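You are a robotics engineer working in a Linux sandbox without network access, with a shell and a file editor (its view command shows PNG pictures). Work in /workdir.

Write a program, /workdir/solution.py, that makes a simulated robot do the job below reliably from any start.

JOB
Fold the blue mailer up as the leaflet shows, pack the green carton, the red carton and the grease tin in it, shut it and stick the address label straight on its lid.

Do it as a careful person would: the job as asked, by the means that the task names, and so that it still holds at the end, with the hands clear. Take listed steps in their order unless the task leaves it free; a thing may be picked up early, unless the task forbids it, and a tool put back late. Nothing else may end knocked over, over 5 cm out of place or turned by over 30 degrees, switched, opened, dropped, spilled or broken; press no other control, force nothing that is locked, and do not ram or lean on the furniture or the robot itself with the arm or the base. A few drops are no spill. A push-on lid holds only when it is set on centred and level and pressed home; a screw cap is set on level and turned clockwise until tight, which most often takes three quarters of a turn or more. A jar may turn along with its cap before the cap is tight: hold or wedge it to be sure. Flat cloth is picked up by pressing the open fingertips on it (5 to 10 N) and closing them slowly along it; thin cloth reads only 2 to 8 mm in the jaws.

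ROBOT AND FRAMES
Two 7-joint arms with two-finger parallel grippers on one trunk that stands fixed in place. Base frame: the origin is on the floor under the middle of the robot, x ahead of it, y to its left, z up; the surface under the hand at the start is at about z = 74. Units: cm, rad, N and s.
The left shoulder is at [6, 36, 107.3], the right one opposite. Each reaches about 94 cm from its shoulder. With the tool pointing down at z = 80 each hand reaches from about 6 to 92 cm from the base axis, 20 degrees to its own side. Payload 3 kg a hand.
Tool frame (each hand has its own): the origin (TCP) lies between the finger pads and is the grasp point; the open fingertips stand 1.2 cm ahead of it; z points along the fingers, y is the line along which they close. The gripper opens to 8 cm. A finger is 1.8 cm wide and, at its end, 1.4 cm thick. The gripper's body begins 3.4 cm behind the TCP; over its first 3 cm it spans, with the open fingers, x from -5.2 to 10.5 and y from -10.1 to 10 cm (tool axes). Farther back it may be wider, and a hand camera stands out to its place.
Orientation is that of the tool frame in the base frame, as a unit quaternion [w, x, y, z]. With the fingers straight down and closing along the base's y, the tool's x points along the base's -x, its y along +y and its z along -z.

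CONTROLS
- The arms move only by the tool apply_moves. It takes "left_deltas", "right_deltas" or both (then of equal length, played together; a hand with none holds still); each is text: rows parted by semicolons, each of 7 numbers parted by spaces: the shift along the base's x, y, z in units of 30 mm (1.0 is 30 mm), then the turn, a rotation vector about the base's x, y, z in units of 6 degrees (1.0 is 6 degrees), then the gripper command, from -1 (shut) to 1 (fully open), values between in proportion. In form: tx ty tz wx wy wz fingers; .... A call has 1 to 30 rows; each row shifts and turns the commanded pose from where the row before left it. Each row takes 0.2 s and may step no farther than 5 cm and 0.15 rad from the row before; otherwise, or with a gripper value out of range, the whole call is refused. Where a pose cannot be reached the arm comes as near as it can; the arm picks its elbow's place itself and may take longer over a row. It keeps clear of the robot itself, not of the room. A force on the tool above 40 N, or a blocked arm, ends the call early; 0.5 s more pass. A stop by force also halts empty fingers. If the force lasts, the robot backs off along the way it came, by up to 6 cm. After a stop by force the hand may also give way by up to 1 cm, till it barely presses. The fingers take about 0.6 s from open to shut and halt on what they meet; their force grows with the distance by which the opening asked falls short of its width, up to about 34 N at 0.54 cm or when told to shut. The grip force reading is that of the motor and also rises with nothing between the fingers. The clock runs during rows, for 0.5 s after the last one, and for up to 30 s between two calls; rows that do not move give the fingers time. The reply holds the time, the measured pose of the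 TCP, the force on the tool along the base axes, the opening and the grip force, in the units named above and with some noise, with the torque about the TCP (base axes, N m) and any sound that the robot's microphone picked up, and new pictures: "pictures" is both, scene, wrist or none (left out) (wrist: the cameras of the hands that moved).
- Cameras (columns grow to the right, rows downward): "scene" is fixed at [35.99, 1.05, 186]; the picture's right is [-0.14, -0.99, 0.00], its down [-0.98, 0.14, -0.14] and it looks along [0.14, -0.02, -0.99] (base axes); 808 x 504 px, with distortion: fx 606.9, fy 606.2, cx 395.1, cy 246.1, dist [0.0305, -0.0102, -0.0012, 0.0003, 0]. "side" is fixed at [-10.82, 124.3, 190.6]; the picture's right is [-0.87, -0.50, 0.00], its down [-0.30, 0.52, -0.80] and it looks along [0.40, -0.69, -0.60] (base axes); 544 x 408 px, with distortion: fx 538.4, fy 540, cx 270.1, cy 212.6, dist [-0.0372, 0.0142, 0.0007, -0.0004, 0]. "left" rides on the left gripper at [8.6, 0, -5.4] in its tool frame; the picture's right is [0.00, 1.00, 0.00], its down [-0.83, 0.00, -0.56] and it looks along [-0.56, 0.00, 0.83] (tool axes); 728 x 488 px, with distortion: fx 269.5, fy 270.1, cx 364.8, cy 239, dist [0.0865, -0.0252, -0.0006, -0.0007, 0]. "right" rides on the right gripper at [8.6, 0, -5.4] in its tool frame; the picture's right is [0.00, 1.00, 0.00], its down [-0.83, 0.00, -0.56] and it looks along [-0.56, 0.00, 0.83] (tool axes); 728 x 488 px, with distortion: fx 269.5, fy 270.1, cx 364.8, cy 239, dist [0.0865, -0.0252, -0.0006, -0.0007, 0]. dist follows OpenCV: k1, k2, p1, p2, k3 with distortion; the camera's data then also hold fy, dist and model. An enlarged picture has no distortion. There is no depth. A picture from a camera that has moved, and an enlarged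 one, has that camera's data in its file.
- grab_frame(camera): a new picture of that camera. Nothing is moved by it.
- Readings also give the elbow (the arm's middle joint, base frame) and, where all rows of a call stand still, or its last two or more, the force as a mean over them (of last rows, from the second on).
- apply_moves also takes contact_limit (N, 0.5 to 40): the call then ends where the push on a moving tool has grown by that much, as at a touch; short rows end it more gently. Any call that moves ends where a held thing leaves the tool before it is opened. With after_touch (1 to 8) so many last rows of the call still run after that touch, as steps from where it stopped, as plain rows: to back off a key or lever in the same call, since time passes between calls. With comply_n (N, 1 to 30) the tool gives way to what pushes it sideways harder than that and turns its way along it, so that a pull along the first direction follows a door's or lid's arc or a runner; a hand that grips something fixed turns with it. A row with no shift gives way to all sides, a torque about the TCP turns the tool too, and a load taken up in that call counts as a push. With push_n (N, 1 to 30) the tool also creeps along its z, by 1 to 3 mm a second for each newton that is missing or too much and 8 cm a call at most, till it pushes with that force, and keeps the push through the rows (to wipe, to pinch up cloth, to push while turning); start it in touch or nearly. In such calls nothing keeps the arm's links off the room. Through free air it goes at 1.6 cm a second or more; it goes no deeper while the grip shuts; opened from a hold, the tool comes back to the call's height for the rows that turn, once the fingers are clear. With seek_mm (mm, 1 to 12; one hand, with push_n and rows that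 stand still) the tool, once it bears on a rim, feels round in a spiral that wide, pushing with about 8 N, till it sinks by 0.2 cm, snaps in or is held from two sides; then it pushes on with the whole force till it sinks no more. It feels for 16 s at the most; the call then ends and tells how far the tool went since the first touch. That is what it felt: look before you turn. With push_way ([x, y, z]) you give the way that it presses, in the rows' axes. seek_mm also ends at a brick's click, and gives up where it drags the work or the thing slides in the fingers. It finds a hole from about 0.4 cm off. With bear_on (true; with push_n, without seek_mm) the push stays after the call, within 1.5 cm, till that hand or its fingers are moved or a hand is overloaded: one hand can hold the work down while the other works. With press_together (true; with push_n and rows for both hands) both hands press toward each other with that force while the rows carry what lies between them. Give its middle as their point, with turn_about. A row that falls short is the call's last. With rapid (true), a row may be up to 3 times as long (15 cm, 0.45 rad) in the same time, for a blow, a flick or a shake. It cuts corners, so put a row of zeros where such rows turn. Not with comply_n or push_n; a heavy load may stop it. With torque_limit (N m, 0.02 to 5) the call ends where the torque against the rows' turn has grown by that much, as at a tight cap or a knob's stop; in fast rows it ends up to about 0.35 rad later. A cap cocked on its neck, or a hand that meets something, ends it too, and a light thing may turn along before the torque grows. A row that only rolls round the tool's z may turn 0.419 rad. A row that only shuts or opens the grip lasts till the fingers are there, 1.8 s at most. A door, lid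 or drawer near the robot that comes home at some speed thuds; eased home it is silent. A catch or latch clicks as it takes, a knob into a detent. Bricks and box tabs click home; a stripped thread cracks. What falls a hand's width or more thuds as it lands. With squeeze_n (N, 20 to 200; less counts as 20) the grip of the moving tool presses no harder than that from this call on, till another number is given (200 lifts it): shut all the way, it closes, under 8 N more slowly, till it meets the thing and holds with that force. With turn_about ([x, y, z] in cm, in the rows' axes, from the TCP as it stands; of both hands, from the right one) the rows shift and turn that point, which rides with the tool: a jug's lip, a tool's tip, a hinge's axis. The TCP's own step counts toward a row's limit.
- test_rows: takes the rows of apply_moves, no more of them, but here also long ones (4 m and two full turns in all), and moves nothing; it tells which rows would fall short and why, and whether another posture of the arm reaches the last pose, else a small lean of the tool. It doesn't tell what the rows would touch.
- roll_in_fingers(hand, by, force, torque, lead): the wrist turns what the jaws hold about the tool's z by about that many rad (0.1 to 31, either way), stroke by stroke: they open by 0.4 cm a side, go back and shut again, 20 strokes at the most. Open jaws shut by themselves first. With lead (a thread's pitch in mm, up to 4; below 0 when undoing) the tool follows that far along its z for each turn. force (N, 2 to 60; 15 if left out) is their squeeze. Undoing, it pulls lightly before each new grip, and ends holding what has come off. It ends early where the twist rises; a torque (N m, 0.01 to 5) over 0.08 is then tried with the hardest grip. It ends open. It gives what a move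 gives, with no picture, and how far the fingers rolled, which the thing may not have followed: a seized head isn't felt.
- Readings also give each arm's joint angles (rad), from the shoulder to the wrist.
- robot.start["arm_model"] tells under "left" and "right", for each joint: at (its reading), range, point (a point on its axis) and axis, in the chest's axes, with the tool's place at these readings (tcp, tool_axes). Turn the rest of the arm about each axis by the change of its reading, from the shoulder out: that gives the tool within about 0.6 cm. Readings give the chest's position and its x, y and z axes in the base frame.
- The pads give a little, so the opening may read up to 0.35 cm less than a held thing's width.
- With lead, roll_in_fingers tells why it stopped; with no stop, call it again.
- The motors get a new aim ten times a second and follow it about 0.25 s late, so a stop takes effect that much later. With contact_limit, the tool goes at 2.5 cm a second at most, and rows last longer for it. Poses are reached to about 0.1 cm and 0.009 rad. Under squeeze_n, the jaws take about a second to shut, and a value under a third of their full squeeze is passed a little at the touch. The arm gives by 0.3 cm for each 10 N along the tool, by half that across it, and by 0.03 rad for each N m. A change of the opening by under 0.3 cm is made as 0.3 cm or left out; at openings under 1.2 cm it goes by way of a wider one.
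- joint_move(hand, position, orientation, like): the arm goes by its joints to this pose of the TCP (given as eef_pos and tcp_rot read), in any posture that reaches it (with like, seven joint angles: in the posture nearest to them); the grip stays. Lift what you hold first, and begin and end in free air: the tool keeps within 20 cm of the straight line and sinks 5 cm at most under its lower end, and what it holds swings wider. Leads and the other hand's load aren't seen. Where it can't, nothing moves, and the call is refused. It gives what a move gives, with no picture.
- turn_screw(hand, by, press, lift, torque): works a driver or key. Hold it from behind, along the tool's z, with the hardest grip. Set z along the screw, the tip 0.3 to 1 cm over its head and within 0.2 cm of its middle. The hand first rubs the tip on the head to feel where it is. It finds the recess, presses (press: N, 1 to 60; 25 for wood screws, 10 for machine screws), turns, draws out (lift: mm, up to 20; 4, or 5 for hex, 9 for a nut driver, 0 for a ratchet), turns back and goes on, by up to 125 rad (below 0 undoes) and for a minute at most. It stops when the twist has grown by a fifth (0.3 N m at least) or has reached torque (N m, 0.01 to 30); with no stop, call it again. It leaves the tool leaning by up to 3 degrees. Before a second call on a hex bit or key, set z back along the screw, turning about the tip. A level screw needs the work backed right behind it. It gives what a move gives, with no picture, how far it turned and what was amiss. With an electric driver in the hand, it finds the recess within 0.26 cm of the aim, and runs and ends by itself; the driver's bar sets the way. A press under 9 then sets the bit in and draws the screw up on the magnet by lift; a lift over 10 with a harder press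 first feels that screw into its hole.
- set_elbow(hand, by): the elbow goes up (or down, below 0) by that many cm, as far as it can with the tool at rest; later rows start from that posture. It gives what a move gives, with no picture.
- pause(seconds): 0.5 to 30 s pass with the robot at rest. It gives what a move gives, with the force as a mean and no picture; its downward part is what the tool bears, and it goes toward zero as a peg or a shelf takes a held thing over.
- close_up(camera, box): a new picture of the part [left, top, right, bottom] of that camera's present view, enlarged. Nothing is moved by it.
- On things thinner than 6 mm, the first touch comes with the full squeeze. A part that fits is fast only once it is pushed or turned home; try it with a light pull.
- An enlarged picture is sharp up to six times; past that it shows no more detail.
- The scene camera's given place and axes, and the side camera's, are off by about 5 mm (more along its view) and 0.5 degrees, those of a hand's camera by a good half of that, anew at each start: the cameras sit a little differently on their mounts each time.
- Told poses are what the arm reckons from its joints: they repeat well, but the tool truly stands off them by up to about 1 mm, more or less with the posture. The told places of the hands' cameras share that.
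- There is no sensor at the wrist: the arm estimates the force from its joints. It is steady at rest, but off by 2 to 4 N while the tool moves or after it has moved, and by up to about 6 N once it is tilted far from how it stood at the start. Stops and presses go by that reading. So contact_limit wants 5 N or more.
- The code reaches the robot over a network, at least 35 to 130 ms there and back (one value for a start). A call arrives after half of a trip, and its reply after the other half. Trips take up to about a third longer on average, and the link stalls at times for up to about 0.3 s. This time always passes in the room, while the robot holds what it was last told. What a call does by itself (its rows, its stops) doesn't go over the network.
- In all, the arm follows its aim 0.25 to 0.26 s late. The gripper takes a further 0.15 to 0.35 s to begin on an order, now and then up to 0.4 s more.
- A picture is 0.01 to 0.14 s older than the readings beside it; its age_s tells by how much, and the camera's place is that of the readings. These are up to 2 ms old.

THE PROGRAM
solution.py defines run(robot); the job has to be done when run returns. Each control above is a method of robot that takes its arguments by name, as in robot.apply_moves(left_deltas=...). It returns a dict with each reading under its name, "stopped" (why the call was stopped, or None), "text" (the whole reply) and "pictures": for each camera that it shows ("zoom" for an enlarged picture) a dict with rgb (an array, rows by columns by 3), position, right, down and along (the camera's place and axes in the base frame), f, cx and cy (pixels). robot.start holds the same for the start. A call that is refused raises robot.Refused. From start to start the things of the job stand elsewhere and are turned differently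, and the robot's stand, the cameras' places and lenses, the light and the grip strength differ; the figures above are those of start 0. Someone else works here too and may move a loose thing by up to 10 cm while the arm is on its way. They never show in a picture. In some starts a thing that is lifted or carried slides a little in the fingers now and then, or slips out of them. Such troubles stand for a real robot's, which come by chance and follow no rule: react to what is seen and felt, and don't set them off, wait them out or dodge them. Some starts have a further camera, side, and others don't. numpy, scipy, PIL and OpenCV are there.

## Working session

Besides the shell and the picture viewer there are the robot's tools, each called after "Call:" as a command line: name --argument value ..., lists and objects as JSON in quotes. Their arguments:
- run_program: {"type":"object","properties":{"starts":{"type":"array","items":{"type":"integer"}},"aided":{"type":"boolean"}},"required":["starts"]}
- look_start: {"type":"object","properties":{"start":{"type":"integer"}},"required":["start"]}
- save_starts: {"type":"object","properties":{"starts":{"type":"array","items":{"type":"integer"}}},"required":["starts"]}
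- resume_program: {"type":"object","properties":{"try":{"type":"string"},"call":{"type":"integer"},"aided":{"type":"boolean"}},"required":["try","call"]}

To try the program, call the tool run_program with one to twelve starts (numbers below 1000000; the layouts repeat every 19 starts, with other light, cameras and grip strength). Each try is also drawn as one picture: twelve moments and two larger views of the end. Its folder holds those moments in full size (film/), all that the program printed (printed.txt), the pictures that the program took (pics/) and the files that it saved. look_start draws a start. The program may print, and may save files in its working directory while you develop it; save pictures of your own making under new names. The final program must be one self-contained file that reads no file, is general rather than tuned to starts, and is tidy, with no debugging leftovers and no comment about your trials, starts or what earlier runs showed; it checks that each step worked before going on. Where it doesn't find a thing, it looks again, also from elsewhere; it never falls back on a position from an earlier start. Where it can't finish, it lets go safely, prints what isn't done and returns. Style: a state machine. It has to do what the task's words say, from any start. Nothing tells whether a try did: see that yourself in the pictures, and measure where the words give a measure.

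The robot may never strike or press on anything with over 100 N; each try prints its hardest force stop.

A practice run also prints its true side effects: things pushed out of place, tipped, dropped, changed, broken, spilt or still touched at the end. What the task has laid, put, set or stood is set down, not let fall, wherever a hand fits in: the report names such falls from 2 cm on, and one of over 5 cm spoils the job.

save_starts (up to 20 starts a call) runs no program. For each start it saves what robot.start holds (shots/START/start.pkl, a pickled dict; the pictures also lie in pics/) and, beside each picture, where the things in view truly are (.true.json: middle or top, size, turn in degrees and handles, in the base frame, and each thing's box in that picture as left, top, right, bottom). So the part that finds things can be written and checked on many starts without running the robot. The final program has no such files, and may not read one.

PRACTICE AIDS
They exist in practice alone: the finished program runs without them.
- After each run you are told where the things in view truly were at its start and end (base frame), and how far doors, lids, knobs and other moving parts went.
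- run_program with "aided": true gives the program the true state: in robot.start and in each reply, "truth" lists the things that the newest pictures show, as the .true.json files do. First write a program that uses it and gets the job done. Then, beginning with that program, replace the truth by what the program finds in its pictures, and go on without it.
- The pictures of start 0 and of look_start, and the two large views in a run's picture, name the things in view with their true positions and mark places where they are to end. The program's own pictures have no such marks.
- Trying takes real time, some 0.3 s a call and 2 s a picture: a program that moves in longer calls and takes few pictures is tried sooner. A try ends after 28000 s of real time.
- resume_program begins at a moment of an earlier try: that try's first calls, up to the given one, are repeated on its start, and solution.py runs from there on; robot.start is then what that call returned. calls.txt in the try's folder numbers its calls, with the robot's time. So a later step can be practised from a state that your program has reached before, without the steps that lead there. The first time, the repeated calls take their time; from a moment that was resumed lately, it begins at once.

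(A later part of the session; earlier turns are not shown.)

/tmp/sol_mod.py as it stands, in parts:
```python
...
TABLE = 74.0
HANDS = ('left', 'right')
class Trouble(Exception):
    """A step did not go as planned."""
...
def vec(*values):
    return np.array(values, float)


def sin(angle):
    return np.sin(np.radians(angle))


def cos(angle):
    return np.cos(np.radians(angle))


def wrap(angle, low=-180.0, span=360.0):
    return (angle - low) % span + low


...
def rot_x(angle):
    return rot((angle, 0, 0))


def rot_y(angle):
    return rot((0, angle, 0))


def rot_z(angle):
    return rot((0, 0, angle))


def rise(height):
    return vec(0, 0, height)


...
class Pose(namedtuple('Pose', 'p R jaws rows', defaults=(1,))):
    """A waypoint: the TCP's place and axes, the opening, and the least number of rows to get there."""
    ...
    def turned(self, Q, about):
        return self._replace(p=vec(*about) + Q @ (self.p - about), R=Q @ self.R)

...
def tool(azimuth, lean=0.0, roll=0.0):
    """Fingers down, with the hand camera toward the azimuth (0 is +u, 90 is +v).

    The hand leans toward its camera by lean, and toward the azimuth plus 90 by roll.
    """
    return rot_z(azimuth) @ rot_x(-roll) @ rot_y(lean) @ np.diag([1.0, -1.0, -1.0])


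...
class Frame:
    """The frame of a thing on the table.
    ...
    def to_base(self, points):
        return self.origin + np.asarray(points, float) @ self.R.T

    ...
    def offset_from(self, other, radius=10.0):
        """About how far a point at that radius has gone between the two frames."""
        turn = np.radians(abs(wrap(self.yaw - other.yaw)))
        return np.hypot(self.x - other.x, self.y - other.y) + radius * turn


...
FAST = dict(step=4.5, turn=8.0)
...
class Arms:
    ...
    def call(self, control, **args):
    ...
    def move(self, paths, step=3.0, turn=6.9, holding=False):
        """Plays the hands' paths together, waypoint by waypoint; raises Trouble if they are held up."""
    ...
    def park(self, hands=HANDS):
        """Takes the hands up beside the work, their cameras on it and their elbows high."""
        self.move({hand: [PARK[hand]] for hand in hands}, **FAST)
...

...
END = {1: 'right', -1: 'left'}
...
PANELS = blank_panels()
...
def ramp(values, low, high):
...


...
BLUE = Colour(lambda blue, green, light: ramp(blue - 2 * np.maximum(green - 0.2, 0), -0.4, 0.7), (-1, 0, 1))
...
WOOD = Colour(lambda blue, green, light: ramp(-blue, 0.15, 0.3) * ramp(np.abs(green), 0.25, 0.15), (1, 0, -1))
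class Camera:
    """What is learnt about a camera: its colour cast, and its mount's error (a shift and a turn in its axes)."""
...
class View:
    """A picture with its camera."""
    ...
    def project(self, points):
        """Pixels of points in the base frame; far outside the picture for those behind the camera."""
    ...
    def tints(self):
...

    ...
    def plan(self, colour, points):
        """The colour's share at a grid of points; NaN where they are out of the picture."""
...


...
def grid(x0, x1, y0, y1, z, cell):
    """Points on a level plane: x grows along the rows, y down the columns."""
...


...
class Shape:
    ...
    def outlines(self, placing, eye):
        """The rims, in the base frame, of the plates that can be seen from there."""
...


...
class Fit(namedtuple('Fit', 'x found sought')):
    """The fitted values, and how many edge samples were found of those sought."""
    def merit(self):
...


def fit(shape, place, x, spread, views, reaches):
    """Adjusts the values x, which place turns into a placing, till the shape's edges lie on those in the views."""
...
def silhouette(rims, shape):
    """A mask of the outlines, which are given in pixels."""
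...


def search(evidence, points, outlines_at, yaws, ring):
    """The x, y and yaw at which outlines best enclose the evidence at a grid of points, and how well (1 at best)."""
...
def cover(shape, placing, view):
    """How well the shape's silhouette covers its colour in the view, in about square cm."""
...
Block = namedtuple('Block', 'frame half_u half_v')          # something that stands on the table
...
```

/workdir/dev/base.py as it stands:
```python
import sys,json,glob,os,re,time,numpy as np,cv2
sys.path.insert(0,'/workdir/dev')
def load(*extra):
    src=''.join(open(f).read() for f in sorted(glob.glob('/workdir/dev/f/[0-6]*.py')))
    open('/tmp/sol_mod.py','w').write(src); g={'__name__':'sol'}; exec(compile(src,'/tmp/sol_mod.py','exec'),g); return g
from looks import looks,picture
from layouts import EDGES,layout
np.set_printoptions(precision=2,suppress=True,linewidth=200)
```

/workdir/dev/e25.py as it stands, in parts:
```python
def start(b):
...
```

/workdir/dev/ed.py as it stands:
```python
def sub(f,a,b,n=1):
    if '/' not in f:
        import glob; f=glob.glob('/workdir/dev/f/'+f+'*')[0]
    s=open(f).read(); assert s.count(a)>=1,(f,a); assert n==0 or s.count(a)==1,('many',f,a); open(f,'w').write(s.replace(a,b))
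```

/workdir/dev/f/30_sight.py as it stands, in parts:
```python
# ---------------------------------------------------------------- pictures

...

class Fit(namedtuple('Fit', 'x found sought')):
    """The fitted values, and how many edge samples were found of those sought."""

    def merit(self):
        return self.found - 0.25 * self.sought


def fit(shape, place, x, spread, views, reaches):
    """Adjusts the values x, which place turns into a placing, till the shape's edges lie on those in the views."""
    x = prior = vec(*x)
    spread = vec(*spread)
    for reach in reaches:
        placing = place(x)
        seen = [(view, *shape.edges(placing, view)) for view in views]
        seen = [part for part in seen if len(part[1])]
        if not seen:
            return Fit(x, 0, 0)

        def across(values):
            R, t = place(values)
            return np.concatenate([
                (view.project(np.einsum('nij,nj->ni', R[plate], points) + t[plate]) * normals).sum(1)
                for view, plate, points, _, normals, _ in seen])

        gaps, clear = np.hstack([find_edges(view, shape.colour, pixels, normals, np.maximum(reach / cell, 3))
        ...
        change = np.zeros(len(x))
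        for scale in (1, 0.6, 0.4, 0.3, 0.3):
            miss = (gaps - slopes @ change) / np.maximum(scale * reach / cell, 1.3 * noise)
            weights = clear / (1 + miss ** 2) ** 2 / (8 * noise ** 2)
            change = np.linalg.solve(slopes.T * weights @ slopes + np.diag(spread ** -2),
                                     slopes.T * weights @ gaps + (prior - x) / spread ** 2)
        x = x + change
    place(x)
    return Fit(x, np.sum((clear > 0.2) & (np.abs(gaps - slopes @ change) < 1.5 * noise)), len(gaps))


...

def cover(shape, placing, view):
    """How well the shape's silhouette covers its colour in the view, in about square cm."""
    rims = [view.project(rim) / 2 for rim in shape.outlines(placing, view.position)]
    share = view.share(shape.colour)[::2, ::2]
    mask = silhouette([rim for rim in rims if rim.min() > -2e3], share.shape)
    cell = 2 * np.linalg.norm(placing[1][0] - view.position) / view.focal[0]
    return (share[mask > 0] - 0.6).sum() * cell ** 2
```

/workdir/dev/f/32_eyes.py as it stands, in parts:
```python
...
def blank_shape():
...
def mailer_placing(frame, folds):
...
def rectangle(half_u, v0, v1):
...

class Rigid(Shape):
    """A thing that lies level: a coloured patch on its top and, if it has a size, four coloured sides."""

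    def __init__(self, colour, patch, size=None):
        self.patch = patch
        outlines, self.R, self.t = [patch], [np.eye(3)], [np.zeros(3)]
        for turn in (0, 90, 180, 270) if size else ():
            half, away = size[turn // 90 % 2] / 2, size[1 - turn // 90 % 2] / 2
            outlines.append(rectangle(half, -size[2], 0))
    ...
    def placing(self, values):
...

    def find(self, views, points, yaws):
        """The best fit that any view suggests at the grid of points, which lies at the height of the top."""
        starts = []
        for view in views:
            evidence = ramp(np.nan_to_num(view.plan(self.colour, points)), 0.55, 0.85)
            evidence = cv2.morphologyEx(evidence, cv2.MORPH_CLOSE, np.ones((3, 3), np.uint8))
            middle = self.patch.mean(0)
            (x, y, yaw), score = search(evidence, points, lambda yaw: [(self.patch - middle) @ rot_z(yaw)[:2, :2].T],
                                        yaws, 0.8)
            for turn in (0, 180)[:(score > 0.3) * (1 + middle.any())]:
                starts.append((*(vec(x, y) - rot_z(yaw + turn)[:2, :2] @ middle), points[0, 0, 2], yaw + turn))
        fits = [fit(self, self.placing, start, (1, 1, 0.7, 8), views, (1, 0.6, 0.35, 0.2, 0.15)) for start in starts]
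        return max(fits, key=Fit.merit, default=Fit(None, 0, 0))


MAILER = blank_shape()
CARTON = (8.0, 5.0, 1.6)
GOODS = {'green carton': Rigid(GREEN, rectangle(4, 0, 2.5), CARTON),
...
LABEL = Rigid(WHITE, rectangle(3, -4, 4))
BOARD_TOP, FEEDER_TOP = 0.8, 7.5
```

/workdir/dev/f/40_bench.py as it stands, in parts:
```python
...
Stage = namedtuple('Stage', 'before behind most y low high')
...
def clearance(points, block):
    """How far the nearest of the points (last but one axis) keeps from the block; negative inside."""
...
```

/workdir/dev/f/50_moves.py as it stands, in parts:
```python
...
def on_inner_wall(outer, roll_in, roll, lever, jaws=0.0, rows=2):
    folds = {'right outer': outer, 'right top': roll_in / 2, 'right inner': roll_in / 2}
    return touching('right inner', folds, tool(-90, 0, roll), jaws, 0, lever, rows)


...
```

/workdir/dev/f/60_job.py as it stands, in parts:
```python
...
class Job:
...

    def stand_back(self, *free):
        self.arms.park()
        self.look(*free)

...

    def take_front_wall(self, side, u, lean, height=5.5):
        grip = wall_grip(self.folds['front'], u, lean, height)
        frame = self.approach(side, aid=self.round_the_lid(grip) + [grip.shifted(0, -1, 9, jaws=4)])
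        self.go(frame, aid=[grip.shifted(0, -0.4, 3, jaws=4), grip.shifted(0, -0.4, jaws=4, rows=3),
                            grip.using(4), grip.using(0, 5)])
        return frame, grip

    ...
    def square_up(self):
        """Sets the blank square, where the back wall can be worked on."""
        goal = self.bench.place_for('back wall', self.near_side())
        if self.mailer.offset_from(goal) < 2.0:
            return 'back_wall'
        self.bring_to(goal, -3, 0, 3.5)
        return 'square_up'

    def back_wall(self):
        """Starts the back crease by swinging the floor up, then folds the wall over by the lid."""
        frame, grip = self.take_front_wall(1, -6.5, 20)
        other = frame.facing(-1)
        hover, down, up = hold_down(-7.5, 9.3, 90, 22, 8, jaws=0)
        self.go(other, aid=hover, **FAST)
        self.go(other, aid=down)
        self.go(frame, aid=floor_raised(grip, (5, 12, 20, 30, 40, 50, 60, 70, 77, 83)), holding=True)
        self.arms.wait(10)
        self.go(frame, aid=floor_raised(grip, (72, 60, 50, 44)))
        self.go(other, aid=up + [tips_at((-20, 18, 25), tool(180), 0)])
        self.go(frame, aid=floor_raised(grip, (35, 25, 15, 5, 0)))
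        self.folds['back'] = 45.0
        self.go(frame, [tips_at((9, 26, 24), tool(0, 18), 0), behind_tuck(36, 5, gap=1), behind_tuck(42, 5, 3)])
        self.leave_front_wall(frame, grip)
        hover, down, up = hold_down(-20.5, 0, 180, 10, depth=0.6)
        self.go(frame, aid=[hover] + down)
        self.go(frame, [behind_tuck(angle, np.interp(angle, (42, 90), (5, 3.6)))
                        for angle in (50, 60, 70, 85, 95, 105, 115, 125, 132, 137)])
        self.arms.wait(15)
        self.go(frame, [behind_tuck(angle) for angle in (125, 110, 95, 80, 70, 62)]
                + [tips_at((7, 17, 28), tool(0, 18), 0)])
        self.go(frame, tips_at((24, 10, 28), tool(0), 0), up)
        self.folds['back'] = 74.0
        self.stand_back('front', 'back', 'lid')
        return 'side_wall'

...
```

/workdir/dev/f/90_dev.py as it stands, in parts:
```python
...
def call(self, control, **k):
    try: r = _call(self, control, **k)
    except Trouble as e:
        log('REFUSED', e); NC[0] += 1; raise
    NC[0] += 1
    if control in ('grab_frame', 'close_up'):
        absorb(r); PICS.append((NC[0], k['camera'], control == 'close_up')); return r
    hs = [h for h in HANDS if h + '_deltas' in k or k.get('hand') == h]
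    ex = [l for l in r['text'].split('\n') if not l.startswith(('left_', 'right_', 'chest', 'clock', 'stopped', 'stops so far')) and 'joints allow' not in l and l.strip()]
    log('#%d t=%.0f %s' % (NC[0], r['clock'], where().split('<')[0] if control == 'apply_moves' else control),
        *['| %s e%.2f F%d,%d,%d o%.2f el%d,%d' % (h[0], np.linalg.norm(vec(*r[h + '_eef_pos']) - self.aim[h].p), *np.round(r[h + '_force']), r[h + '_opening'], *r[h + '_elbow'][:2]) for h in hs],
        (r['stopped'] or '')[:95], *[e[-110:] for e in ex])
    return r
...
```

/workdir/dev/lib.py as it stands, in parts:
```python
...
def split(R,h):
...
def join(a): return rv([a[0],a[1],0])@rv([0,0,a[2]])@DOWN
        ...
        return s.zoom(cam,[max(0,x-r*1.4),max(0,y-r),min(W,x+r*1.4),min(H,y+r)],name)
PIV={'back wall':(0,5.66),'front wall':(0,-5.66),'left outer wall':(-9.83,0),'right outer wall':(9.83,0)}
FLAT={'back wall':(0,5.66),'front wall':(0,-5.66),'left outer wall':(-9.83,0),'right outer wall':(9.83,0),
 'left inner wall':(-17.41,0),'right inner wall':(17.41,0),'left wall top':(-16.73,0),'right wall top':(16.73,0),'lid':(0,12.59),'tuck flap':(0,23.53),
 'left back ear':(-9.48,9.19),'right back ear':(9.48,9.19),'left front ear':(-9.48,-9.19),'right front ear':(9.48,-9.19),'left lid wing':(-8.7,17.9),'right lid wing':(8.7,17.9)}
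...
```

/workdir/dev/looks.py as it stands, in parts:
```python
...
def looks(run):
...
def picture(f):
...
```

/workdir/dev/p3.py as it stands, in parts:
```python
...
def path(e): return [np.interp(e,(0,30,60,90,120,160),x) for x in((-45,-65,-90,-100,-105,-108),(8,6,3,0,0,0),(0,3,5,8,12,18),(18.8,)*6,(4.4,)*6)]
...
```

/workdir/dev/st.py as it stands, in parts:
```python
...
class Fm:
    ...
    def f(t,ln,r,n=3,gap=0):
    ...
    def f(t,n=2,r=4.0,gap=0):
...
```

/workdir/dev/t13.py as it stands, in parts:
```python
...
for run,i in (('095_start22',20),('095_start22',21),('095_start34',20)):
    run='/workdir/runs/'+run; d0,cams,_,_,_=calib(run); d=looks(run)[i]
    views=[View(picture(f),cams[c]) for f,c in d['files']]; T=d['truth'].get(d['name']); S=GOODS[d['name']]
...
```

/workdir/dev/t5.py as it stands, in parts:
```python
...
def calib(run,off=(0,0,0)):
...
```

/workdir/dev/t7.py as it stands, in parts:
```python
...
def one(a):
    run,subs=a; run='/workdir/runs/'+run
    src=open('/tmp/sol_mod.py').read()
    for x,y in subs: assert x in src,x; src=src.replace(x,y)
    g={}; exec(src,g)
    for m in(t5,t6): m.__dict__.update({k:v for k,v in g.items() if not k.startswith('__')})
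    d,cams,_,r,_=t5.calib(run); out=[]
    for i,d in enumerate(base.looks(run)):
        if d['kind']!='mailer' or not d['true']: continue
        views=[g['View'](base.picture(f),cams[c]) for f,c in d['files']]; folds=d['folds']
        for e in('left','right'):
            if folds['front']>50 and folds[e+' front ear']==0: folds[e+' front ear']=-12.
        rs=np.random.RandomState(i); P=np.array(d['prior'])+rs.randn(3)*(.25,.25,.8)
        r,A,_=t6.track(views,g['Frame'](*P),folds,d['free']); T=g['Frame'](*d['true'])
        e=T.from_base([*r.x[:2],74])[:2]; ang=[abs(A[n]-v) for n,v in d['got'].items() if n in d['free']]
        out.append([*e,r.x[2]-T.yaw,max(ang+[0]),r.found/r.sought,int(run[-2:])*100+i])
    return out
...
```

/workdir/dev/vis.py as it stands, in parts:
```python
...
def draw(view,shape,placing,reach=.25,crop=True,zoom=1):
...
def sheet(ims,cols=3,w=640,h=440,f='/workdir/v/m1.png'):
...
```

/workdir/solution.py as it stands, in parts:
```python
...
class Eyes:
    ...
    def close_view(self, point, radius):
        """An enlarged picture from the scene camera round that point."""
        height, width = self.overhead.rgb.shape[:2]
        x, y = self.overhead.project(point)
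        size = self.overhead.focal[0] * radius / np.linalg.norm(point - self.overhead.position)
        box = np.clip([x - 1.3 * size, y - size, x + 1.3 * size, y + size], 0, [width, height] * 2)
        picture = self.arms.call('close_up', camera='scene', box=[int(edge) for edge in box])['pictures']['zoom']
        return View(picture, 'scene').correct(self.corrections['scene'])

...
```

```bash
cd /workdir/dev; cp -r f f_ctx10; python3 - <<'E'
from ed import sub
sub('30',"""class Fit(namedtuple('Fit', 'x found sought')):
    \"\"\"The fitted values, and how many edge samples were found of those sought.\"\"\"
""","""class Fit(namedtuple('Fit', 'x found sought clearest')):
    \"\"\"The fitted values; how many edge samples were found of those sought, and how many in the best view.\"\"\"
""")
sub('30',"return Fit(x, 0, 0)","return Fit(x, 0, 0, 0)")
sub('30',"""    return Fit(x, np.sum((clear > 0.2) & (np.abs(gaps - slopes @ change) < 1.5 * noise)), len(gaps))
""","""    found = (clear > 0.2) & (np.abs(gaps - slopes @ change) < 1.5 * noise)
    by_view = np.split(found, np.cumsum([len(part[1]) for part in seen]))
    return Fit(x, found.sum(), len(found), max(map(np.sum, by_view)))
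""")
sub('30',"""def cover(shape, placing, view):
    \"\"\"How well the shape's silhouette covers its colour in the view, in about square cm.\"\"\"
    rims = [view.project(rim) / 2 for rim in shape.outlines(placing, view.position)]
    share = view.share(shape.colour)[::2, ::2]
    mask = silhouette([rim for rim in rims if rim.min() > -2e3], share.shape)
    cell = 2 * np.linalg.norm(placing[1][0] - view.position) / view.focal[0]
    return (share[mask > 0] - 0.6).sum() * cell ** 2
""","""def cover(shape, placing, views):
    \"\"\"How well the shape's silhouette covers its colour in the views, in about square cm.\"\"\"
    total = 0.0
    for view in views:
        rims = [view.project(rim) for rim in shape.outlines(placing, view.position)]
        share = view.share(shape.colour)
        mask = silhouette([rim for rim in rims if rim.min() > -4e3], share.shape)
        cell = np.linalg.norm(placing[1][0] - view.position) / view.focal[0]
        total += (cv2.mean(share, mask)[0] - 0.6) * cv2.countNonZero(mask) * cell ** 2
    return total
""")
s=open('f/32_eyes.py').read()
a=s.index('    def find(self, views, points, yaws)'); b=s.index('MAILER = blank_shape()')
s=s[:a]+'''    def find(self, views, points):
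        """The thing, if the views show it clearly among the points, which lie at about the height of its top."""
        middle, fits = self.patch.mean(0), []
        for view in views:
            evidence = ramp(np.nan_to_num(view.plan(self.colour, points)), 0.55, 0.85)
            evidence = cv2.morphologyEx(evidence, cv2.MORPH_CLOSE, np.ones((3, 3), np.uint8))
            (x, y, yaw), score = search(evidence, points, lambda yaw: [turned(self.patch - middle, yaw)],
                                        range(-180, 0, 10), 0.8)
            if score > 0.3:
                ways = [fit(self, self.placing, (*(vec(x, y) - turned(middle, way)), points[0, 0, 2], way),
                            (1, 1, 0.7, 8), views, (1, 0.6, 0.35, 0.2, 0.15))
                        for way in (yaw, yaw + 180)[:1 + middle.any()]]
                fits.append(max(ways, key=lambda way: cover(self, self.placing(way.x), views)))
        best = max((result for result in fits if self.is_clear(result)), key=Fit.merit, default=None)
        return best and Thing(best.x[:3], best.x[3])

    def is_clear(self, result):
        return result.clearest > 0.55 * len(self.rim[0])


'''+s[b:]
s=s.replace('''class Rigid(Shape):''','''def turned(outline, yaw):
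    return outline @ rot_z(yaw)[:2, :2].T


Thing = namedtuple('Thing', 'top yaw')          # the middle of its top, and how it is turned


class Rigid(Shape):''').replace("BOARD_TOP, FEEDER_TOP = 0.8, 7.5","BOARD = rectangle(6, -12.5, 12.5)\nBOARD_TOP, FEEDER_TOP, GOOD_HEIGHT = 0.8, 7.5, 1.6").replace('CARTON = (8.0, 5.0, 1.6)','CARTON = (8.0, 5.0, 1.45)')
open('f/32_eyes.py','w').write(s)
E
cat > f/34_eyes.py <<'E'
# ---------------------------------------------------------------- finding the things

FLAT = dict.fromkeys(PANELS, 0.0)
OVERHEAD = rise(1e4)
TABLE_GRID = grid(10, 106, -62, 66, TABLE, 0.5)
MOUNT_SPREAD = (0.5, 0.5, 0.8, 0.5, 0.5, 0.5) + (0.25, 0.25, 0.4, 0.3, 0.3, 0.3) * 2
LOOKOUT = {'left': [Pose(vec(66, 20, 102), tool(0), None)], 'right': [Pose(vec(66, -20, 102), tool(0), None)]}
PINCHED = vec(0, 0, 3.6)                        # the middle of a label that is held as planned (tool axes)
SPRUNG_TOGETHER = {'floor': 'back', 'left top': 'left inner', 'right top': 'right inner'}


def around(point, radius, cell=0.25):
    x, y, z = point
    return grid(x - radius, x + radius, y - radius, y + radius, z, cell)


def merged(views, colour, points):
    """The most of the colour that any of the views has at each point."""
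    return np.nan_to_num(np.fmax.reduce([view.plan(colour, points) for view in views]))


def shadow(frame, folds, eye):
    """The mailer's outlines as they fall on the table when seen from the eye."""
    return [eye[:2] + (rim - eye)[:, :2] * (TABLE - eye[2]) / (rim - eye)[:, 2:]
            for rim in MAILER.outlines(mailer_placing(frame, folds), eye)]


def search_mailer(evidence, points, near, folds, eye):
    def outlines_at(yaw):
        return [rim - (near.x, near.y) for rim in shadow(Frame(near.x, near.y, yaw), folds, eye)]

    return Frame(*search(evidence, points, outlines_at, near.yaw + np.arange(-48, 49, 4), 1.5)[0])


class Sighting(namedtuple('Sighting', 'frame folds fit')):
    def is_clear(self):
        return self.fit.found > max(0.36 * self.fit.sought, 40)


def fit_mailer(views, frame, folds, free):
    def read(x):
        return Frame(*x[:3]), dict(zip(PANELS, x[3:]))

    spread = [1, 1, 3] + [12 if name in free else 0.01 if name == 'floor' else 2 for name in PANELS]
    result = fit(MAILER, lambda x: mailer_placing(*read(x)), [frame.x, frame.y, frame.yaw, *map(folds.get, PANELS)],
                 spread, views, (1.2, 0.7, 0.4, 0.25, 0.2))
    frame, fitted = read(result.x)
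    return Sighting(frame, dict(folds, **{name: fitted[name] for name in free}), result)


def scan_folds(views, frame, folds, free):
    """Tries each free fold through its range, for the angles at which the mailer best covers the blue."""
    for name in free:
        names = name, SPRUNG_TOGETHER.get(name, name)
        trials = [folds] + [dict(folds, **dict.fromkeys(names, angle)) for angle in np.arange(0.0, 101, 10)]
        folds = max(trials, key=lambda trial: cover(MAILER, mailer_placing(frame, trial), views))
    return folds


def sight_mailer(views, frame, folds, free):
    """The best of: the mailer as expected, moved as the first view has it, and with other folds."""
    def better(frame, folds):
        return max(best, fit_mailer(views, frame, folds, free), key=lambda sighting: sighting.fit.merit())

    best = fit_mailer(views, frame, folds, free)
    points = around(frame.origin, 48, 0.5)
    evidence = np.nan_to_num(views[0].plan(BLUE, points), nan=0.4)
    for _ in range(2):
        moved = search_mailer(evidence, points, best.frame, best.folds, views[0].position)
        if moved.offset_from(best.frame) > 1.2:
            best = better(moved, folds)
        scanned = scan_folds(views, best.frame, best.folds, free)
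        if all(abs(scanned[name] - best.folds[name]) < 8 for name in free):
            break
        best = better(best.frame, scanned)
        folds = best.folds
    return best


def table_edge(views):
    """The x at which the wood begins."""
    points = grid(12, 56, -36, 36, TABLE, 0.2)
    wood = np.array([view.plan(WOOD, points) for view in views])
    steps = np.nansum(wood[..., 4:] - wood[..., :-4], axis=(0, 1))
    return points[0, 2 + steps.argmax(), 0]


def rear_and_board(views, mailer, edge):
    """The x of the leaflet's foot and the order board's frame, from where no view has bare wood."""
    x, y = TABLE_GRID[..., 0], TABLE_GRID[..., 1]
    blank = silhouette([(rim - TABLE_GRID[0, 0, :2]) / 0.5 for rim in shadow(mailer, FLAT, OVERHEAD)], x.shape)
    taken = np.uint8((merged(views, WOOD, TABLE_GRID) < 0.5) & (blank == 0) & (x > edge))
    taken = cv2.morphologyEx(taken, cv2.MORPH_OPEN, np.ones((5, 5), np.uint8))
    rear = x[(taken > 0) & (x > edge + 35) & (y > -15) & (y < 18)].min(initial=x.max())
    board, score = search(taken * (x < rear), TABLE_GRID, lambda yaw: [turned(BOARD, yaw)], range(0, 180, 4), 1.5)
    if score < 0.4:
        raise Trouble('the order board is not seen')
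    return rear, Frame(*board)


class Eyes:
    """Takes the pictures and finds the things in them."""

    def __init__(self, arms):
        self.arms = arms
        self.cameras = {name: Camera() for name in ('scene',) + HANDS}
        self.overhead = self.table = None

    def view(self, name):
        return View(self.arms.call('grab_frame', camera=name)['pictures'][name], self.cameras[name])

    def close_view(self, point, radius):
        """An enlarged picture from the scene camera round that point."""
        half = vec(1.3, 1) * self.overhead.focal[0] * radius / np.linalg.norm(point - self.overhead.position)
        middle = np.clip(self.overhead.project(point), half, self.overhead.size - half)
        box = np.clip([*(middle - half), *(middle + half)], 0, np.tile(self.overhead.size, 2)).astype(int)
        reply = self.arms.call('close_up', camera='scene', box=box.tolist())
        return View(reply['pictures']['zoom'], self.cameras['scene'])

    def views_of(self, point, radius, hands=HANDS):
        return [self.close_view(point, radius)] + [self.view(hand) for hand in hands]

    def tour(self):
        """Whole pictures from all cameras with the hands parked, and from the hands at their lookouts."""
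        self.arms.park()
        views = [self.view(name) for name in self.cameras]
        self.arms.move(LOOKOUT, **FAST)
        views += [self.view(hand) for hand in HANDS]
        self.arms.park()
        return views

    def survey(self):
        """Finds the flat blank and the bench; the blank also shows how the cameras sit on their mounts."""
        def place(x):
            for camera, mount in zip(self.cameras.values(), x[3:].reshape(-1, 6)):
                camera.mount = mount
            return mailer_placing(Frame(*x[:3]), FLAT)

        views = self.tour()
        self.overhead = views[0]
        for camera in self.cameras.values():
            camera.balance([view for view in views if view.camera is camera])
        rough = search_mailer(merged(views, BLUE, TABLE_GRID), TABLE_GRID, Frame(50, 0, -90), FLAT, OVERHEAD)
        result = fit(MAILER, place, [rough.x, rough.y, rough.yaw] + [0] * len(MOUNT_SPREAD), (5, 5, 10) + MOUNT_SPREAD,
                     views + [self.close_view(rough.to_base((0, 8, 0)), 27)], (2.5, 1.8, 1, 0.5, 0.3, 0.2, 0.2))
        if result.found < max(0.7 * result.sought, 500):
            raise Trouble('the flat mailer is not seen clearly')
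        mailer, edge = Frame(*result.x[:3]), table_edge(views[1:])
        rear, board = rear_and_board(views, mailer, edge)
        self.table = grid(edge - 4, rear, -62, 66, 0, 0.25)
        label = LABEL.find(views, self.table + rise(TABLE + FEEDER_TOP))
        if not label:
            raise Trouble('the address label is not seen')
        return mailer, Bench(edge, rear, board, label)

    def find_mailer(self, frame, folds, free, widely=False):
        """Its frame and its folds, of which only the free ones are taken from the pictures."""
        flat = min(folds['left outer'], folds['right outer']) < 45
        middle = frame.to_base((0, 6 if folds['back'] < 45 else 2, 5))
        views = self.views_of(middle, (27 if flat else 18) + 10 * widely)
        best = sight_mailer(views, frame, folds, free)
        if widely and not best.is_clear():
            best = sight_mailer(self.tour(), frame, folds, free)
        if not best.is_clear():
            raise Trouble('the mailer is not seen clearly')
        return best.frame, best.folds

    def find(self, shape, near, hands=HANDS):
        """The thing, if it is seen close to that point."""
        return shape.find(self.views_of(near, 14, hands), around(near, 16))

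    def seek(self, shape, near):
        """Looks for the thing close to that point, and then over the whole table, also from the lookouts."""
        return self.find(shape, near) or shape.find(self.tour(), self.table + rise(near[2]))

    def find_held_label(self, hand, watcher):
        """The turn and shift (tool axes) that would bring the label in that hand to where it should be held."""
        def turn(x):
            return rot_y(x[3])

        def place(x):
            R = pose.R @ turn(x) @ rot_x(90 - x[4])
            return R[None], (pose.p + pose.R @ x[:3])[None]

        pose, views = self.arms.pose(hand), [self.view(watcher)]
        best = max((fit(LABEL, place, (*(PINCHED + (0, 0.3, slid)), angle, 5), (1, 0.15, 1, 12, 6), views,
                        (1.2, 0.7, 0.4, 0.25, 0.15)) for slid in (0, 1.2) for angle in (0, -18, 18)), key=Fit.merit)
        if not LABEL.is_clear(best):
            raise Trouble('the label is not seen in the jaws')
        return turn(best.x).T, PINCHED - turn(best.x).T @ (best.x[:3] * (1, 0, 1))
E
python3 - <<'E'
import sys; sys.path.insert(0,'/workdir/dev')
from ed import sub
sub('30','''        self.cast, self.mount = 0.0, np.zeros(6)
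''','''        self.cast, self.mount = 0.0, np.zeros(6)

    def balance(self, views):
        """Sets the cast so that the table's wood gets its usual tint."""
        self.cast = 0.0
        blue = np.concatenate([view.tints()[0][::4, ::4].ravel() for view in views])
        self.cast = float(np.median(blue[(blue > -0.9) & (blue < -0.2)])) + 0.45
''')
sub('40','''class Bench:
    """The free table: the x of its front edge and of the leaflet's foot, and what stands at its sides."""

    def __init__(self, edge, rear, board, feeder):
        self.edge, self.rear, self.board, self.feeder = edge, rear, board, feeder
''','''def label_frame(label):
    return Frame(*label.top[:2], wrap(label.yaw, -180, 180))


class Bench:
    """The free table: the x of its front edge and of the leaflet's foot, and what stands at its sides."""

    def __init__(self, edge, rear, board, label):
        self.edge, self.rear, self.label = edge, rear, label
        self.board = Block(board, 6, 12.5)
        self.feeder = Block(Frame(*label_frame(label).to_base((0, 4.3, 0))[:2], label.yaw), 6, 5.9)

    def height_at(self, point):
        return TABLE + BOARD_TOP * (clearance(point[None], self.board) < 0)
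''')
sub('40',"# For each step: the room","Block = namedtuple('Block', 'frame half_u half_v')          # something that stands on the table\n\n# For each step: the room")
sub('40',"Stage(7, 32","Stage(5.5, 32"); sub('40',"Stage(13, ","Stage(12, ",0)
E
head -12 f/40_bench.py
cat > t6.py <<'E'
from vis import *
from t5 import calib
from multiprocessing import Pool
cv2.setNumThreads(1)
MODE=sys.argv[1]
def one(run):
  run='/workdir/runs/'+run; _,cams,_,_,_=calib(run); D=looks(run); out=[]; rng=np.random.default_rng(1); st=[]
  for i,d in enumerate(D):
    if d['kind']!='mailer' or not d['true']: continue
    parked='stand_back' in d['where']
    if MODE!='a' and not parked: continue
    views=[View(picture(f),cams[c]) for f,c in d['files']]; folds=dict(d['folds']); free=list(d['free']); P=vec(*d['prior'])
    for e in END.values():
        if folds['front']>50 and folds[e+' front ear']==0: folds[e+' front ear']=-12.
    if MODE in'bd': a=rng.uniform(0,360); P+=vec(cos(a),sin(a),0)*rng.uniform(1.5,10)+(0,0,rng.uniform(-20,20))
    if MODE in'cd':
        if 'back_wall' in d['where']: free=['floor','back','front','lid']
        if 'side_wall' in d['where']:
            e='right' if folds['right outer']>50 else 'left'; free=['lid',e+' outer',e+' top',e+' inner']
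        for n in free: folds[n]=0. if n!='front' or 'front_wall' in d['where'] else folds[n]
    t=time.time(); b=sight_mailer(views,Frame(*P),folds,free); T=Frame(*d['true']); er=b.frame.offset_from(T); sh=b.fit.found/b.fit.sought
    bad=['%s %.0f>%.0f(%.0f)'%(n,folds[n],b.folds[n],d['got'].get(n,d['folds'][n])) for n in free if abs(b.folds[n]-d['got'].get(n,d['folds'][n]))>(4 if MODE=='a' else 6)]
    st.append((er,sh,parked,time.time()-t))
    if er>.45 or sh<.45 or bad: out.append(' '.join([run[-2:],str(i),re.sub(r':\d+','',d['where'])[5:32],'%.2f %.2f'%(er,sh),*bad]))
  return out,st
R=Pool(2).map(one,sys.argv[2:])
for o,_ in R: print(*o,sep='\n',end='\n'*bool(o))
S=np.vstack([s for _,s in R]); print(len(S),'err',np.percentile(S[:,0],[50,90,100]),'share parked',np.percentile(S[S[:,2]>0,1],[0,10,50]),'all',np.percentile(S[:,1],[0,10,50]),'t',S[:,3].mean())
E
export OMP_NUM_THREADS=1; for m in a b c d; do echo $m; python3 t6.py $m 092_start21 092_start25 095_start22 095_start27; done
```

```text
# ---------------------------------------------------------------- where to work


Block = namedtuple('Block', 'frame half_u half_v')          # something that stands on the table

# For each step: the room that it needs before and behind the mailer's middle, the most x that the
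# arms are good for, the wanted y, and the boxes (u0, u1, v0, v1) that the mailer and the hands
# sweep at the height of the order board and at that of the label feeder.
Stage = namedtuple('Stage', 'before behind most y low high')
FLAT_BLANK = [(-24.2, 24.2, -6, 6), (-15, 17, -6, 30)]
STAGES = {
    'back wall': Stage(5.5, 32, 50.5, 3, FLAT_BLANK, FLAT_BLANK),
a
21 8 stand_back<back_wall 0.07 0.86 back 74>78(74)
21 11 fold_ears<side_wall 0.11 0.60 left back ear 85>80(85)
21 15 fold_ears<side_wall 0.07 0.58 right front ear 82>77(82)
25 8 stand_back<back_wall 0.19 0.81 back 74>79(74)
25 11 fold_ears<side_wall 0.14 0.69 left back ear 85>80(85)
25 15 fold_ears<side_wall 0.19 0.49 right front ear 82>76(82)
25 39 stand_back<crease_tuck 0.22 0.78 tuck 25>18(25)
25 42 shut 0.23 0.44
25 46 stand_back<shut 0.11 0.82 lid 91>86(91)
25 54 stand_back<press_lid<stick_ 0.16 0.82 lid 91>85(91)
22 8 stand_back<back_wall 0.15 0.76 back 74>78(74)
22 11 fold_ears<side_wall 0.06 0.70 left back ear 85>80(85)
27 8 stand_back<back_wall 0.16 0.83 back 74>79(74)
27 11 fold_ears<side_wall 0.06 0.70 left back ear 85>80(85)
27 15 fold_ears<side_wall 0.10 0.75 right front ear 82>76(82)
27 46 stand_back<shut 0.12 0.76 lid 91>86(91)
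27 54 stand_back<press_lid<stick_ 0.16 0.74 lid 91>85(91)
168 err [0.13 0.19 0.3 ] share parked [0.69 0.74 0.82] all [0.44 0.56 0.72] t 0.46071932855106534
b
22 6 stand_back<bring_to<square_ 0.91 0.35
27 54 stand_back<press_lid<stick_ 0.16 0.74 lid 91>85(91)
64 err [0.14 0.19 0.91] share parked [0.35 0.72 0.82] all [0.35 0.72 0.82] t 0.6895761154592037
c
21 12 stand_back<side_wall 0.03 0.84 left top 0>69(92) left inner 0>60(87)
21 16 stand_back<side_wall 0.13 0.78 right top 0>44(92) right inner 0>33(87)
21 39 stand_back<crease_tuck 0.11 0.72 tuck 0>0(24)
21 46 stand_back<shut 0.05 0.77 tuck 0>103(88)
25 12 stand_back<side_wall 0.15 0.75 left top 0>33(84) left inner 0>35(96)
25 16 stand_back<side_wall 0.15 0.77 right top 0>21(92) right inner 0>21(87)
25 39 stand_back<crease_tuck 0.20 0.71 tuck 0>18(25)
25 46 stand_back<shut 0.14 0.64 lid 0>17(91) tuck 0>0(88)
22 12 stand_back<side_wall 0.20 0.80 left top 0>39(81) left inner 0>36(87)
22 16 stand_back<side_wall 0.09 0.77 right top 0>42(92) right inner 0>42(87)
22 46 stand_back<shut 0.16 0.89 tuck 0>101(88)
27 12 stand_back<side_wall 0.13 0.69 left top 0>28(82) left inner 0>29(87)
27 16 stand_back<side_wall 0.36 0.71 right outer 0>109(90) right top 0>99(92) right inner 0>101(87)
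27 46 stand_back<shut 0.12 0.59 lid 0>8(91) tuck 0>0(88)
27 54 stand_back<press_lid<stick_ 0.16 0.74 lid 0>85(91)
64 err [0.14 0.19 0.36] share parked [0.59 0.71 0.82] all [0.59 0.71 0.82] t 0.8346934542059898
d
21 12 stand_back<side_wall 0.03 0.84 left top 0>69(92) left inner 0>60(87)
21 16 stand_back<side_wall 0.13 0.78 right top 0>44(92) right inner 0>33(87)
21 39 stand_back<crease_tuck 0.11 0.72 tuck 0>0(24)
21 46 stand_back<shut 0.05 0.76 tuck 0>110(88)
25 12 stand_back<side_wall 0.15 0.75 left top 0>33(84) left inner 0>35(96)
25 16 stand_back<side_wall 0.15 0.77 right top 0>21(92) right inner 0>21(87)
25 39 stand_back<crease_tuck 0.21 0.73 tuck 0>17(25)
25 46 stand_back<shut 0.14 0.64 lid 0>17(91) tuck 0>0(88)
22 6 stand_back<bring_to<square_ 0.91 0.35
22 12 stand_back<side_wall 0.20 0.80 left top 0>39(81) left inner 0>36(87)
22 16 stand_back<side_wall 0.09 0.77 right top 0>42(92) right inner 0>42(87)
22 18 stand_back<bring_to<centre 0.93 0.63 front 90>81(90)
22 46 stand_back<shut 0.16 0.89 tuck 0>101(88)
27 12 stand_back<side_wall 0.13 0.69 left top 0>28(82) left inner 0>29(87)
27 16 stand_back<side_wall 0.36 0.71 right outer 0>109(90) right top 0>99(92) right inner 0>101(87)
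27 46 stand_back<shut 0.12 0.54 lid 0>6(91) tuck 0>0(88)
27 54 stand_back<press_lid<stick_ 0.16 0.74 lid 0>85(91)
64 err [0.14 0.21 0.93] share parked [0.35 0.71 0.82] all [0.35 0.71 0.82] t 0.9899195954203606
```

```bash
cd /workdir/dev; python3 - <<'E'
from ed import sub
s=open('f/34_eyes.py').read()
a=s.index('def sight_mailer'); b=s.index('def table_edge')
s=s[:a]+'''def sight_mailer(views, frame, guesses, free):
    """Starts from each guess at the folds, and tries other places and folds while these fit better."""
    def best_of(starts, *known):
        sightings = [*known] + [fit_mailer(views, *start, free) for start in starts]
        return max(sightings, key=lambda sighting: sighting.fit.merit() + 4 * (sighting is sightings[0]))

    best = best_of((frame, folds) for folds in guesses)
    points = around(frame.origin, 48, 0.5)
    evidence = np.nan_to_num(views[0].plan(BLUE, points), nan=0.4)
    for _ in range(4):
        starts = [(search_mailer(evidence, points, best.frame, folds, views[0].position), folds) for folds in guesses]
        starts = [start for start in starts if start[0].offset_from(best.frame) > 1.2]
        scanned = scan_folds(views, best.frame, best.folds, free)
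        if best.frame.offset_from(frame) > 1 or any(abs(scanned[name] - best.folds[name]) > 8 for name in free):
            starts.append((best.frame, scanned))
        before, best = best, best_of(starts, best)
        if best is before:
            break
    return best


'''+s[b:]
s=s.replace('''    def is_clear(self):
        return self.fit.found > max(0.36 * self.fit.sought, 40)
''','''    def share(self):
        return self.fit.found / max(self.fit.sought, 100)
''')
a=s.index('    def find_mailer'); b=s.index('    def find(self, shape')
s=s[:a]+'''    def find_mailer(self, frame, guesses, free, parked):
        """Its frame and its folds, of which only the free ones are taken from the pictures."""
        flat = min(guesses[-1]['left outer'], guesses[-1]['right outer']) < 45
        middle = frame.to_base((0, 6 if guesses[-1]['back'] < 45 else 2, 5))
        best = sight_mailer(self.views_of(middle, 27 if flat else 18), frame, guesses, free)
        if parked and best.share() < 0.6:
            best = sight_mailer(self.tour(), best.frame, guesses, free)
        if best.share() < (0.5 if parked else 0.3):
            raise Trouble('the mailer is not seen clearly')
        return best.frame, best.folds

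'''+s[b:]
open('f/34_eyes.py','w').write(s)
sub('/workdir/dev/t6.py',"""        for n in free: folds[n]=0. if n!='front' or 'front_wall' in d['where'] else folds[n]
    t=time.time(); b=sight_mailer(views,Frame(*P),folds,free)""","""        G=[dict(folds),dict(folds,**{n:0. for n in free if n!='front' or 'front_wall' in d['where']})]
        if MODE=='e' or i%2:
            for n in free: G[0][n]={'floor':0,'lid':91*(folds['right wing']>50),'tuck':88,'back':max(78,folds['back'])}.get(n,90)
            if 'centre' in d['where']: free=['lid','tuck','left wing','right wing']; G=[dict(folds,**{'lid':91,'tuck':88,'left wing':90,'right wing':90})]
            if 'square_up' in d['where']: free=['floor','back','front','lid']; G=[dict(folds,back=78)]
            if 'back_wall' in d['where']: free=['left outer','left top','left inner','left back ear','left front ear']; G=[dict(folds,**dict.fromkeys(free,90))]
    else: G=[folds]
    t=time.time(); b=sight_mailer(views,Frame(*P),G,free)""")
sub('/workdir/dev/t6.py',"d['got'].get(n,d['folds'][n])) for","d['got'].get(n,-d['folds'][n])) for")
sub('/workdir/dev/t6.py',"(4 if MODE=='a' else 6)]","(4 if MODE=='a' and n in d['got'] else 7)]")
E
export OMP_NUM_THREADS=1; for m in a b d; do echo $m; python3 t6.py $m 092_start21 092_start25 095_start22 095_start27; done; grep -h "stand_back.*\(shut\|press_lid\)" ../runs/09[25]_start2[1257]/log.txt | cut -c1-200
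```

```text
a
25 39 stand_back<crease_tuck 0.22 0.78 tuck 25>18(25)
25 42 shut 0.23 0.44
168 err [0.13 0.19 0.3 ] share parked [0.69 0.74 0.82] all [0.44 0.56 0.72] t 0.4490023766245161
b
25 39 stand_back<crease_tuck 0.21 0.78 tuck 25>18(25)
64 err [0.14 0.19 0.3 ] share parked [0.68 0.75 0.83] all [0.68 0.75 0.83] t 1.2177617438137531
d
21 16 stand_back<side_wall 0.13 0.82 right top 92>59(-92) right inner 87>50(-87)
21 39 stand_back<crease_tuck 0.11 0.72 tuck 25>0(24)
25 12 stand_back<side_wall 0.16 0.79 left inner 87>87(96)
25 16 stand_back<side_wall 0.13 0.83 right top 92>40(-92) right inner 87>26(-87)
27 12 stand_back<side_wall 0.12 0.69 left outer 90>81(90) left top 92>94(82)
64 err [0.14 0.19 0.32] share parked [0.68 0.73 0.83] all [0.68 0.73 0.83] t 2.2452629134058952
      LOOK look:635<stand_back:639<shut:945 [57.18, -2.08, -91.43] d=0.31 Ro=90 Rt=82 Ri=98 RF=90 RB=90 Rw=94 Lt=83
      LOOK look:635<stand_back:639<press_lid:973<stick_label:1009 [57.26, -2.13, -91.48] d=0.09 Ro=90 Rt=82 Ri=98 RF=90 RB=90 Rw=94 Lt=83
      LOOK look:635<stand_back:639<shut:945 [56.67, 0.4, -89.64] d=0.43 Rt=81 Lo=90 Lt=84 Li=96 LF=90 LB=90 Lw=94
      LOOK look:635<stand_back:639<press_lid:973<stick_label:1009 [56.72, 0.37, -89.86] d=0.06 Rt=82 Lo=90 Lt=84 Li=96 LF=90 LB=90 Lw=94
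      LOOK look:655<stand_back:659<shut:974 [51.87, 0.58, -89.62] d=0.29 Rt=82 Lo=90 Lt=82 Li=98 LB=90 Lw=94
      LOOK look:655<stand_back:659<press_lid:1002<stick_label:1038 [51.91, 0.5, -89.88] d=0.05 Rt=82 Lo=90 Lt=82 Li=98 LB=90 Lw=94
      LOOK look:655<stand_back:659<shut:974 [57.73, -0.1, -90.2] d=0.33 Ro=90 Rt=79 Lo=90 Lt=82 Li=97 LF=90 Lw=93
      LOOK look:655<stand_back:659<press_lid:1002<stick_label:1038 [57.9, -0.2, -90.0] d=0.13 Ro=90 Rt=79 Ri=100 Lo=90 Lt=82 Li=97 Lw=93
```

```bash
cd /workdir; ls runs/095_start27; grep -c . runs/095_start27/printed.txt; grep -h click runs/09[25]_start*/log.txt | cut -c1-140 | sed 's/.*heard/heard/' | sort | uniq -c | sort -rn | head; grep -h "click" runs/095_start27/log.txt | cut -c1-200; cd dev; cat > t14.py <<'E'
from vis import *
from t5 import calib
ims=[]
for run in ('092_start25','095_start27','092_start21'):
    run='/workdir/runs/'+run; _,cams,_,_,_=calib(run); d=looks(run)[46]
    views=[View(picture(f),cams[c]) for f,c in d['files']]
    b=sight_mailer(views,Frame(*d['prior']),[d['folds']],['lid','tuck']); print(b.folds['lid'],b.folds['tuck'],b.fit[1:],dict(zip(PANELS,b.fit.x[3:].round())))
    ims+=[draw(v,MAILER,mailer_placing(b.frame,dict(zip(PANELS,b.fit.x[3:])))) for v in views]
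sheet(ims,3,520,360)
E
python3 t14.py
```

```text
calls.txt
film
film.png
log.txt
looks.jsonl
pics
printed.txt
solution.py
0
     22 heard: click, click
#110 t=264 lock_side:862 | l e0.37 F-1,0,6 o1.23 el26,21  heard: click, click
#150 t=348 lock_side:862 | r e0.30 F-1,0,3 o1.26 el32,-23  heard: click, click
85.70921061319882 89.05006577798322 (np.int64(398), 487, np.int64(174)) {'floor': np.float64(0.0), 'front': np.float64(90.0), 'back': np.float64(91.0), 'lid': np.float64(86.0), 'tuck': np.float64(89.0), 'right outer': np.float64(90.0), 'right top': np.float64(92.0), 'right inner': np.float64(87.0), 'right front ear': np.float64(89.0), 'right back ear': np.float64(90.0), 'right wing': np.float64(94.0), 'left outer': np.float64(90.0), 'left top': np.float64(92.0), 'left inner': np.float64(87.0), 'left front ear': np.float64(89.0), 'left back ear': np.float64(90.0), 'left wing': np.float64(95.0)}
85.74580371910118 92.2362044260799 (np.int64(355), 466, np.int64(126)) {'floor': np.float64(-0.0), 'front': np.float64(90.0), 'back': np.float64(91.0), 'lid': np.float64(86.0), 'tuck': np.float64(92.0), 'right outer': np.float64(90.0), 'right top': np.float64(92.0), 'right inner': np.float64(87.0), 'right front ear': np.float64(90.0), 'right back ear': np.float64(90.0), 'right wing': np.float64(95.0), 'left outer': np.float64(90.0), 'left top': np.float64(92.0), 'left inner': np.float64(87.0), 'left front ear': np.float64(90.0), 'left back ear': np.float64(90.0), 'left wing': np.float64(93.0)}
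92.53958990305439 88.50869507358613 (np.int64(357), 471, np.int64(178)) {'floor': np.float64(0.0), 'front': np.float64(89.0), 'back': np.float64(92.0), 'lid': np.float64(93.0), 'tuck': np.float64(89.0), 'right outer': np.float64(90.0), 'right top': np.float64(92.0), 'right inner': np.float64(87.0), 'right front ear': np.float64(89.0), 'right back ear': np.float64(90.0), 'right wing': np.float64(94.0), 'left outer': np.float64(90.0), 'left top': np.float64(92.0), 'left inner': np.float64(87.0), 'left front ear': np.float64(89.0), 'left back ear': np.float64(90.0), 'left wing': np.float64(93.0)}
```

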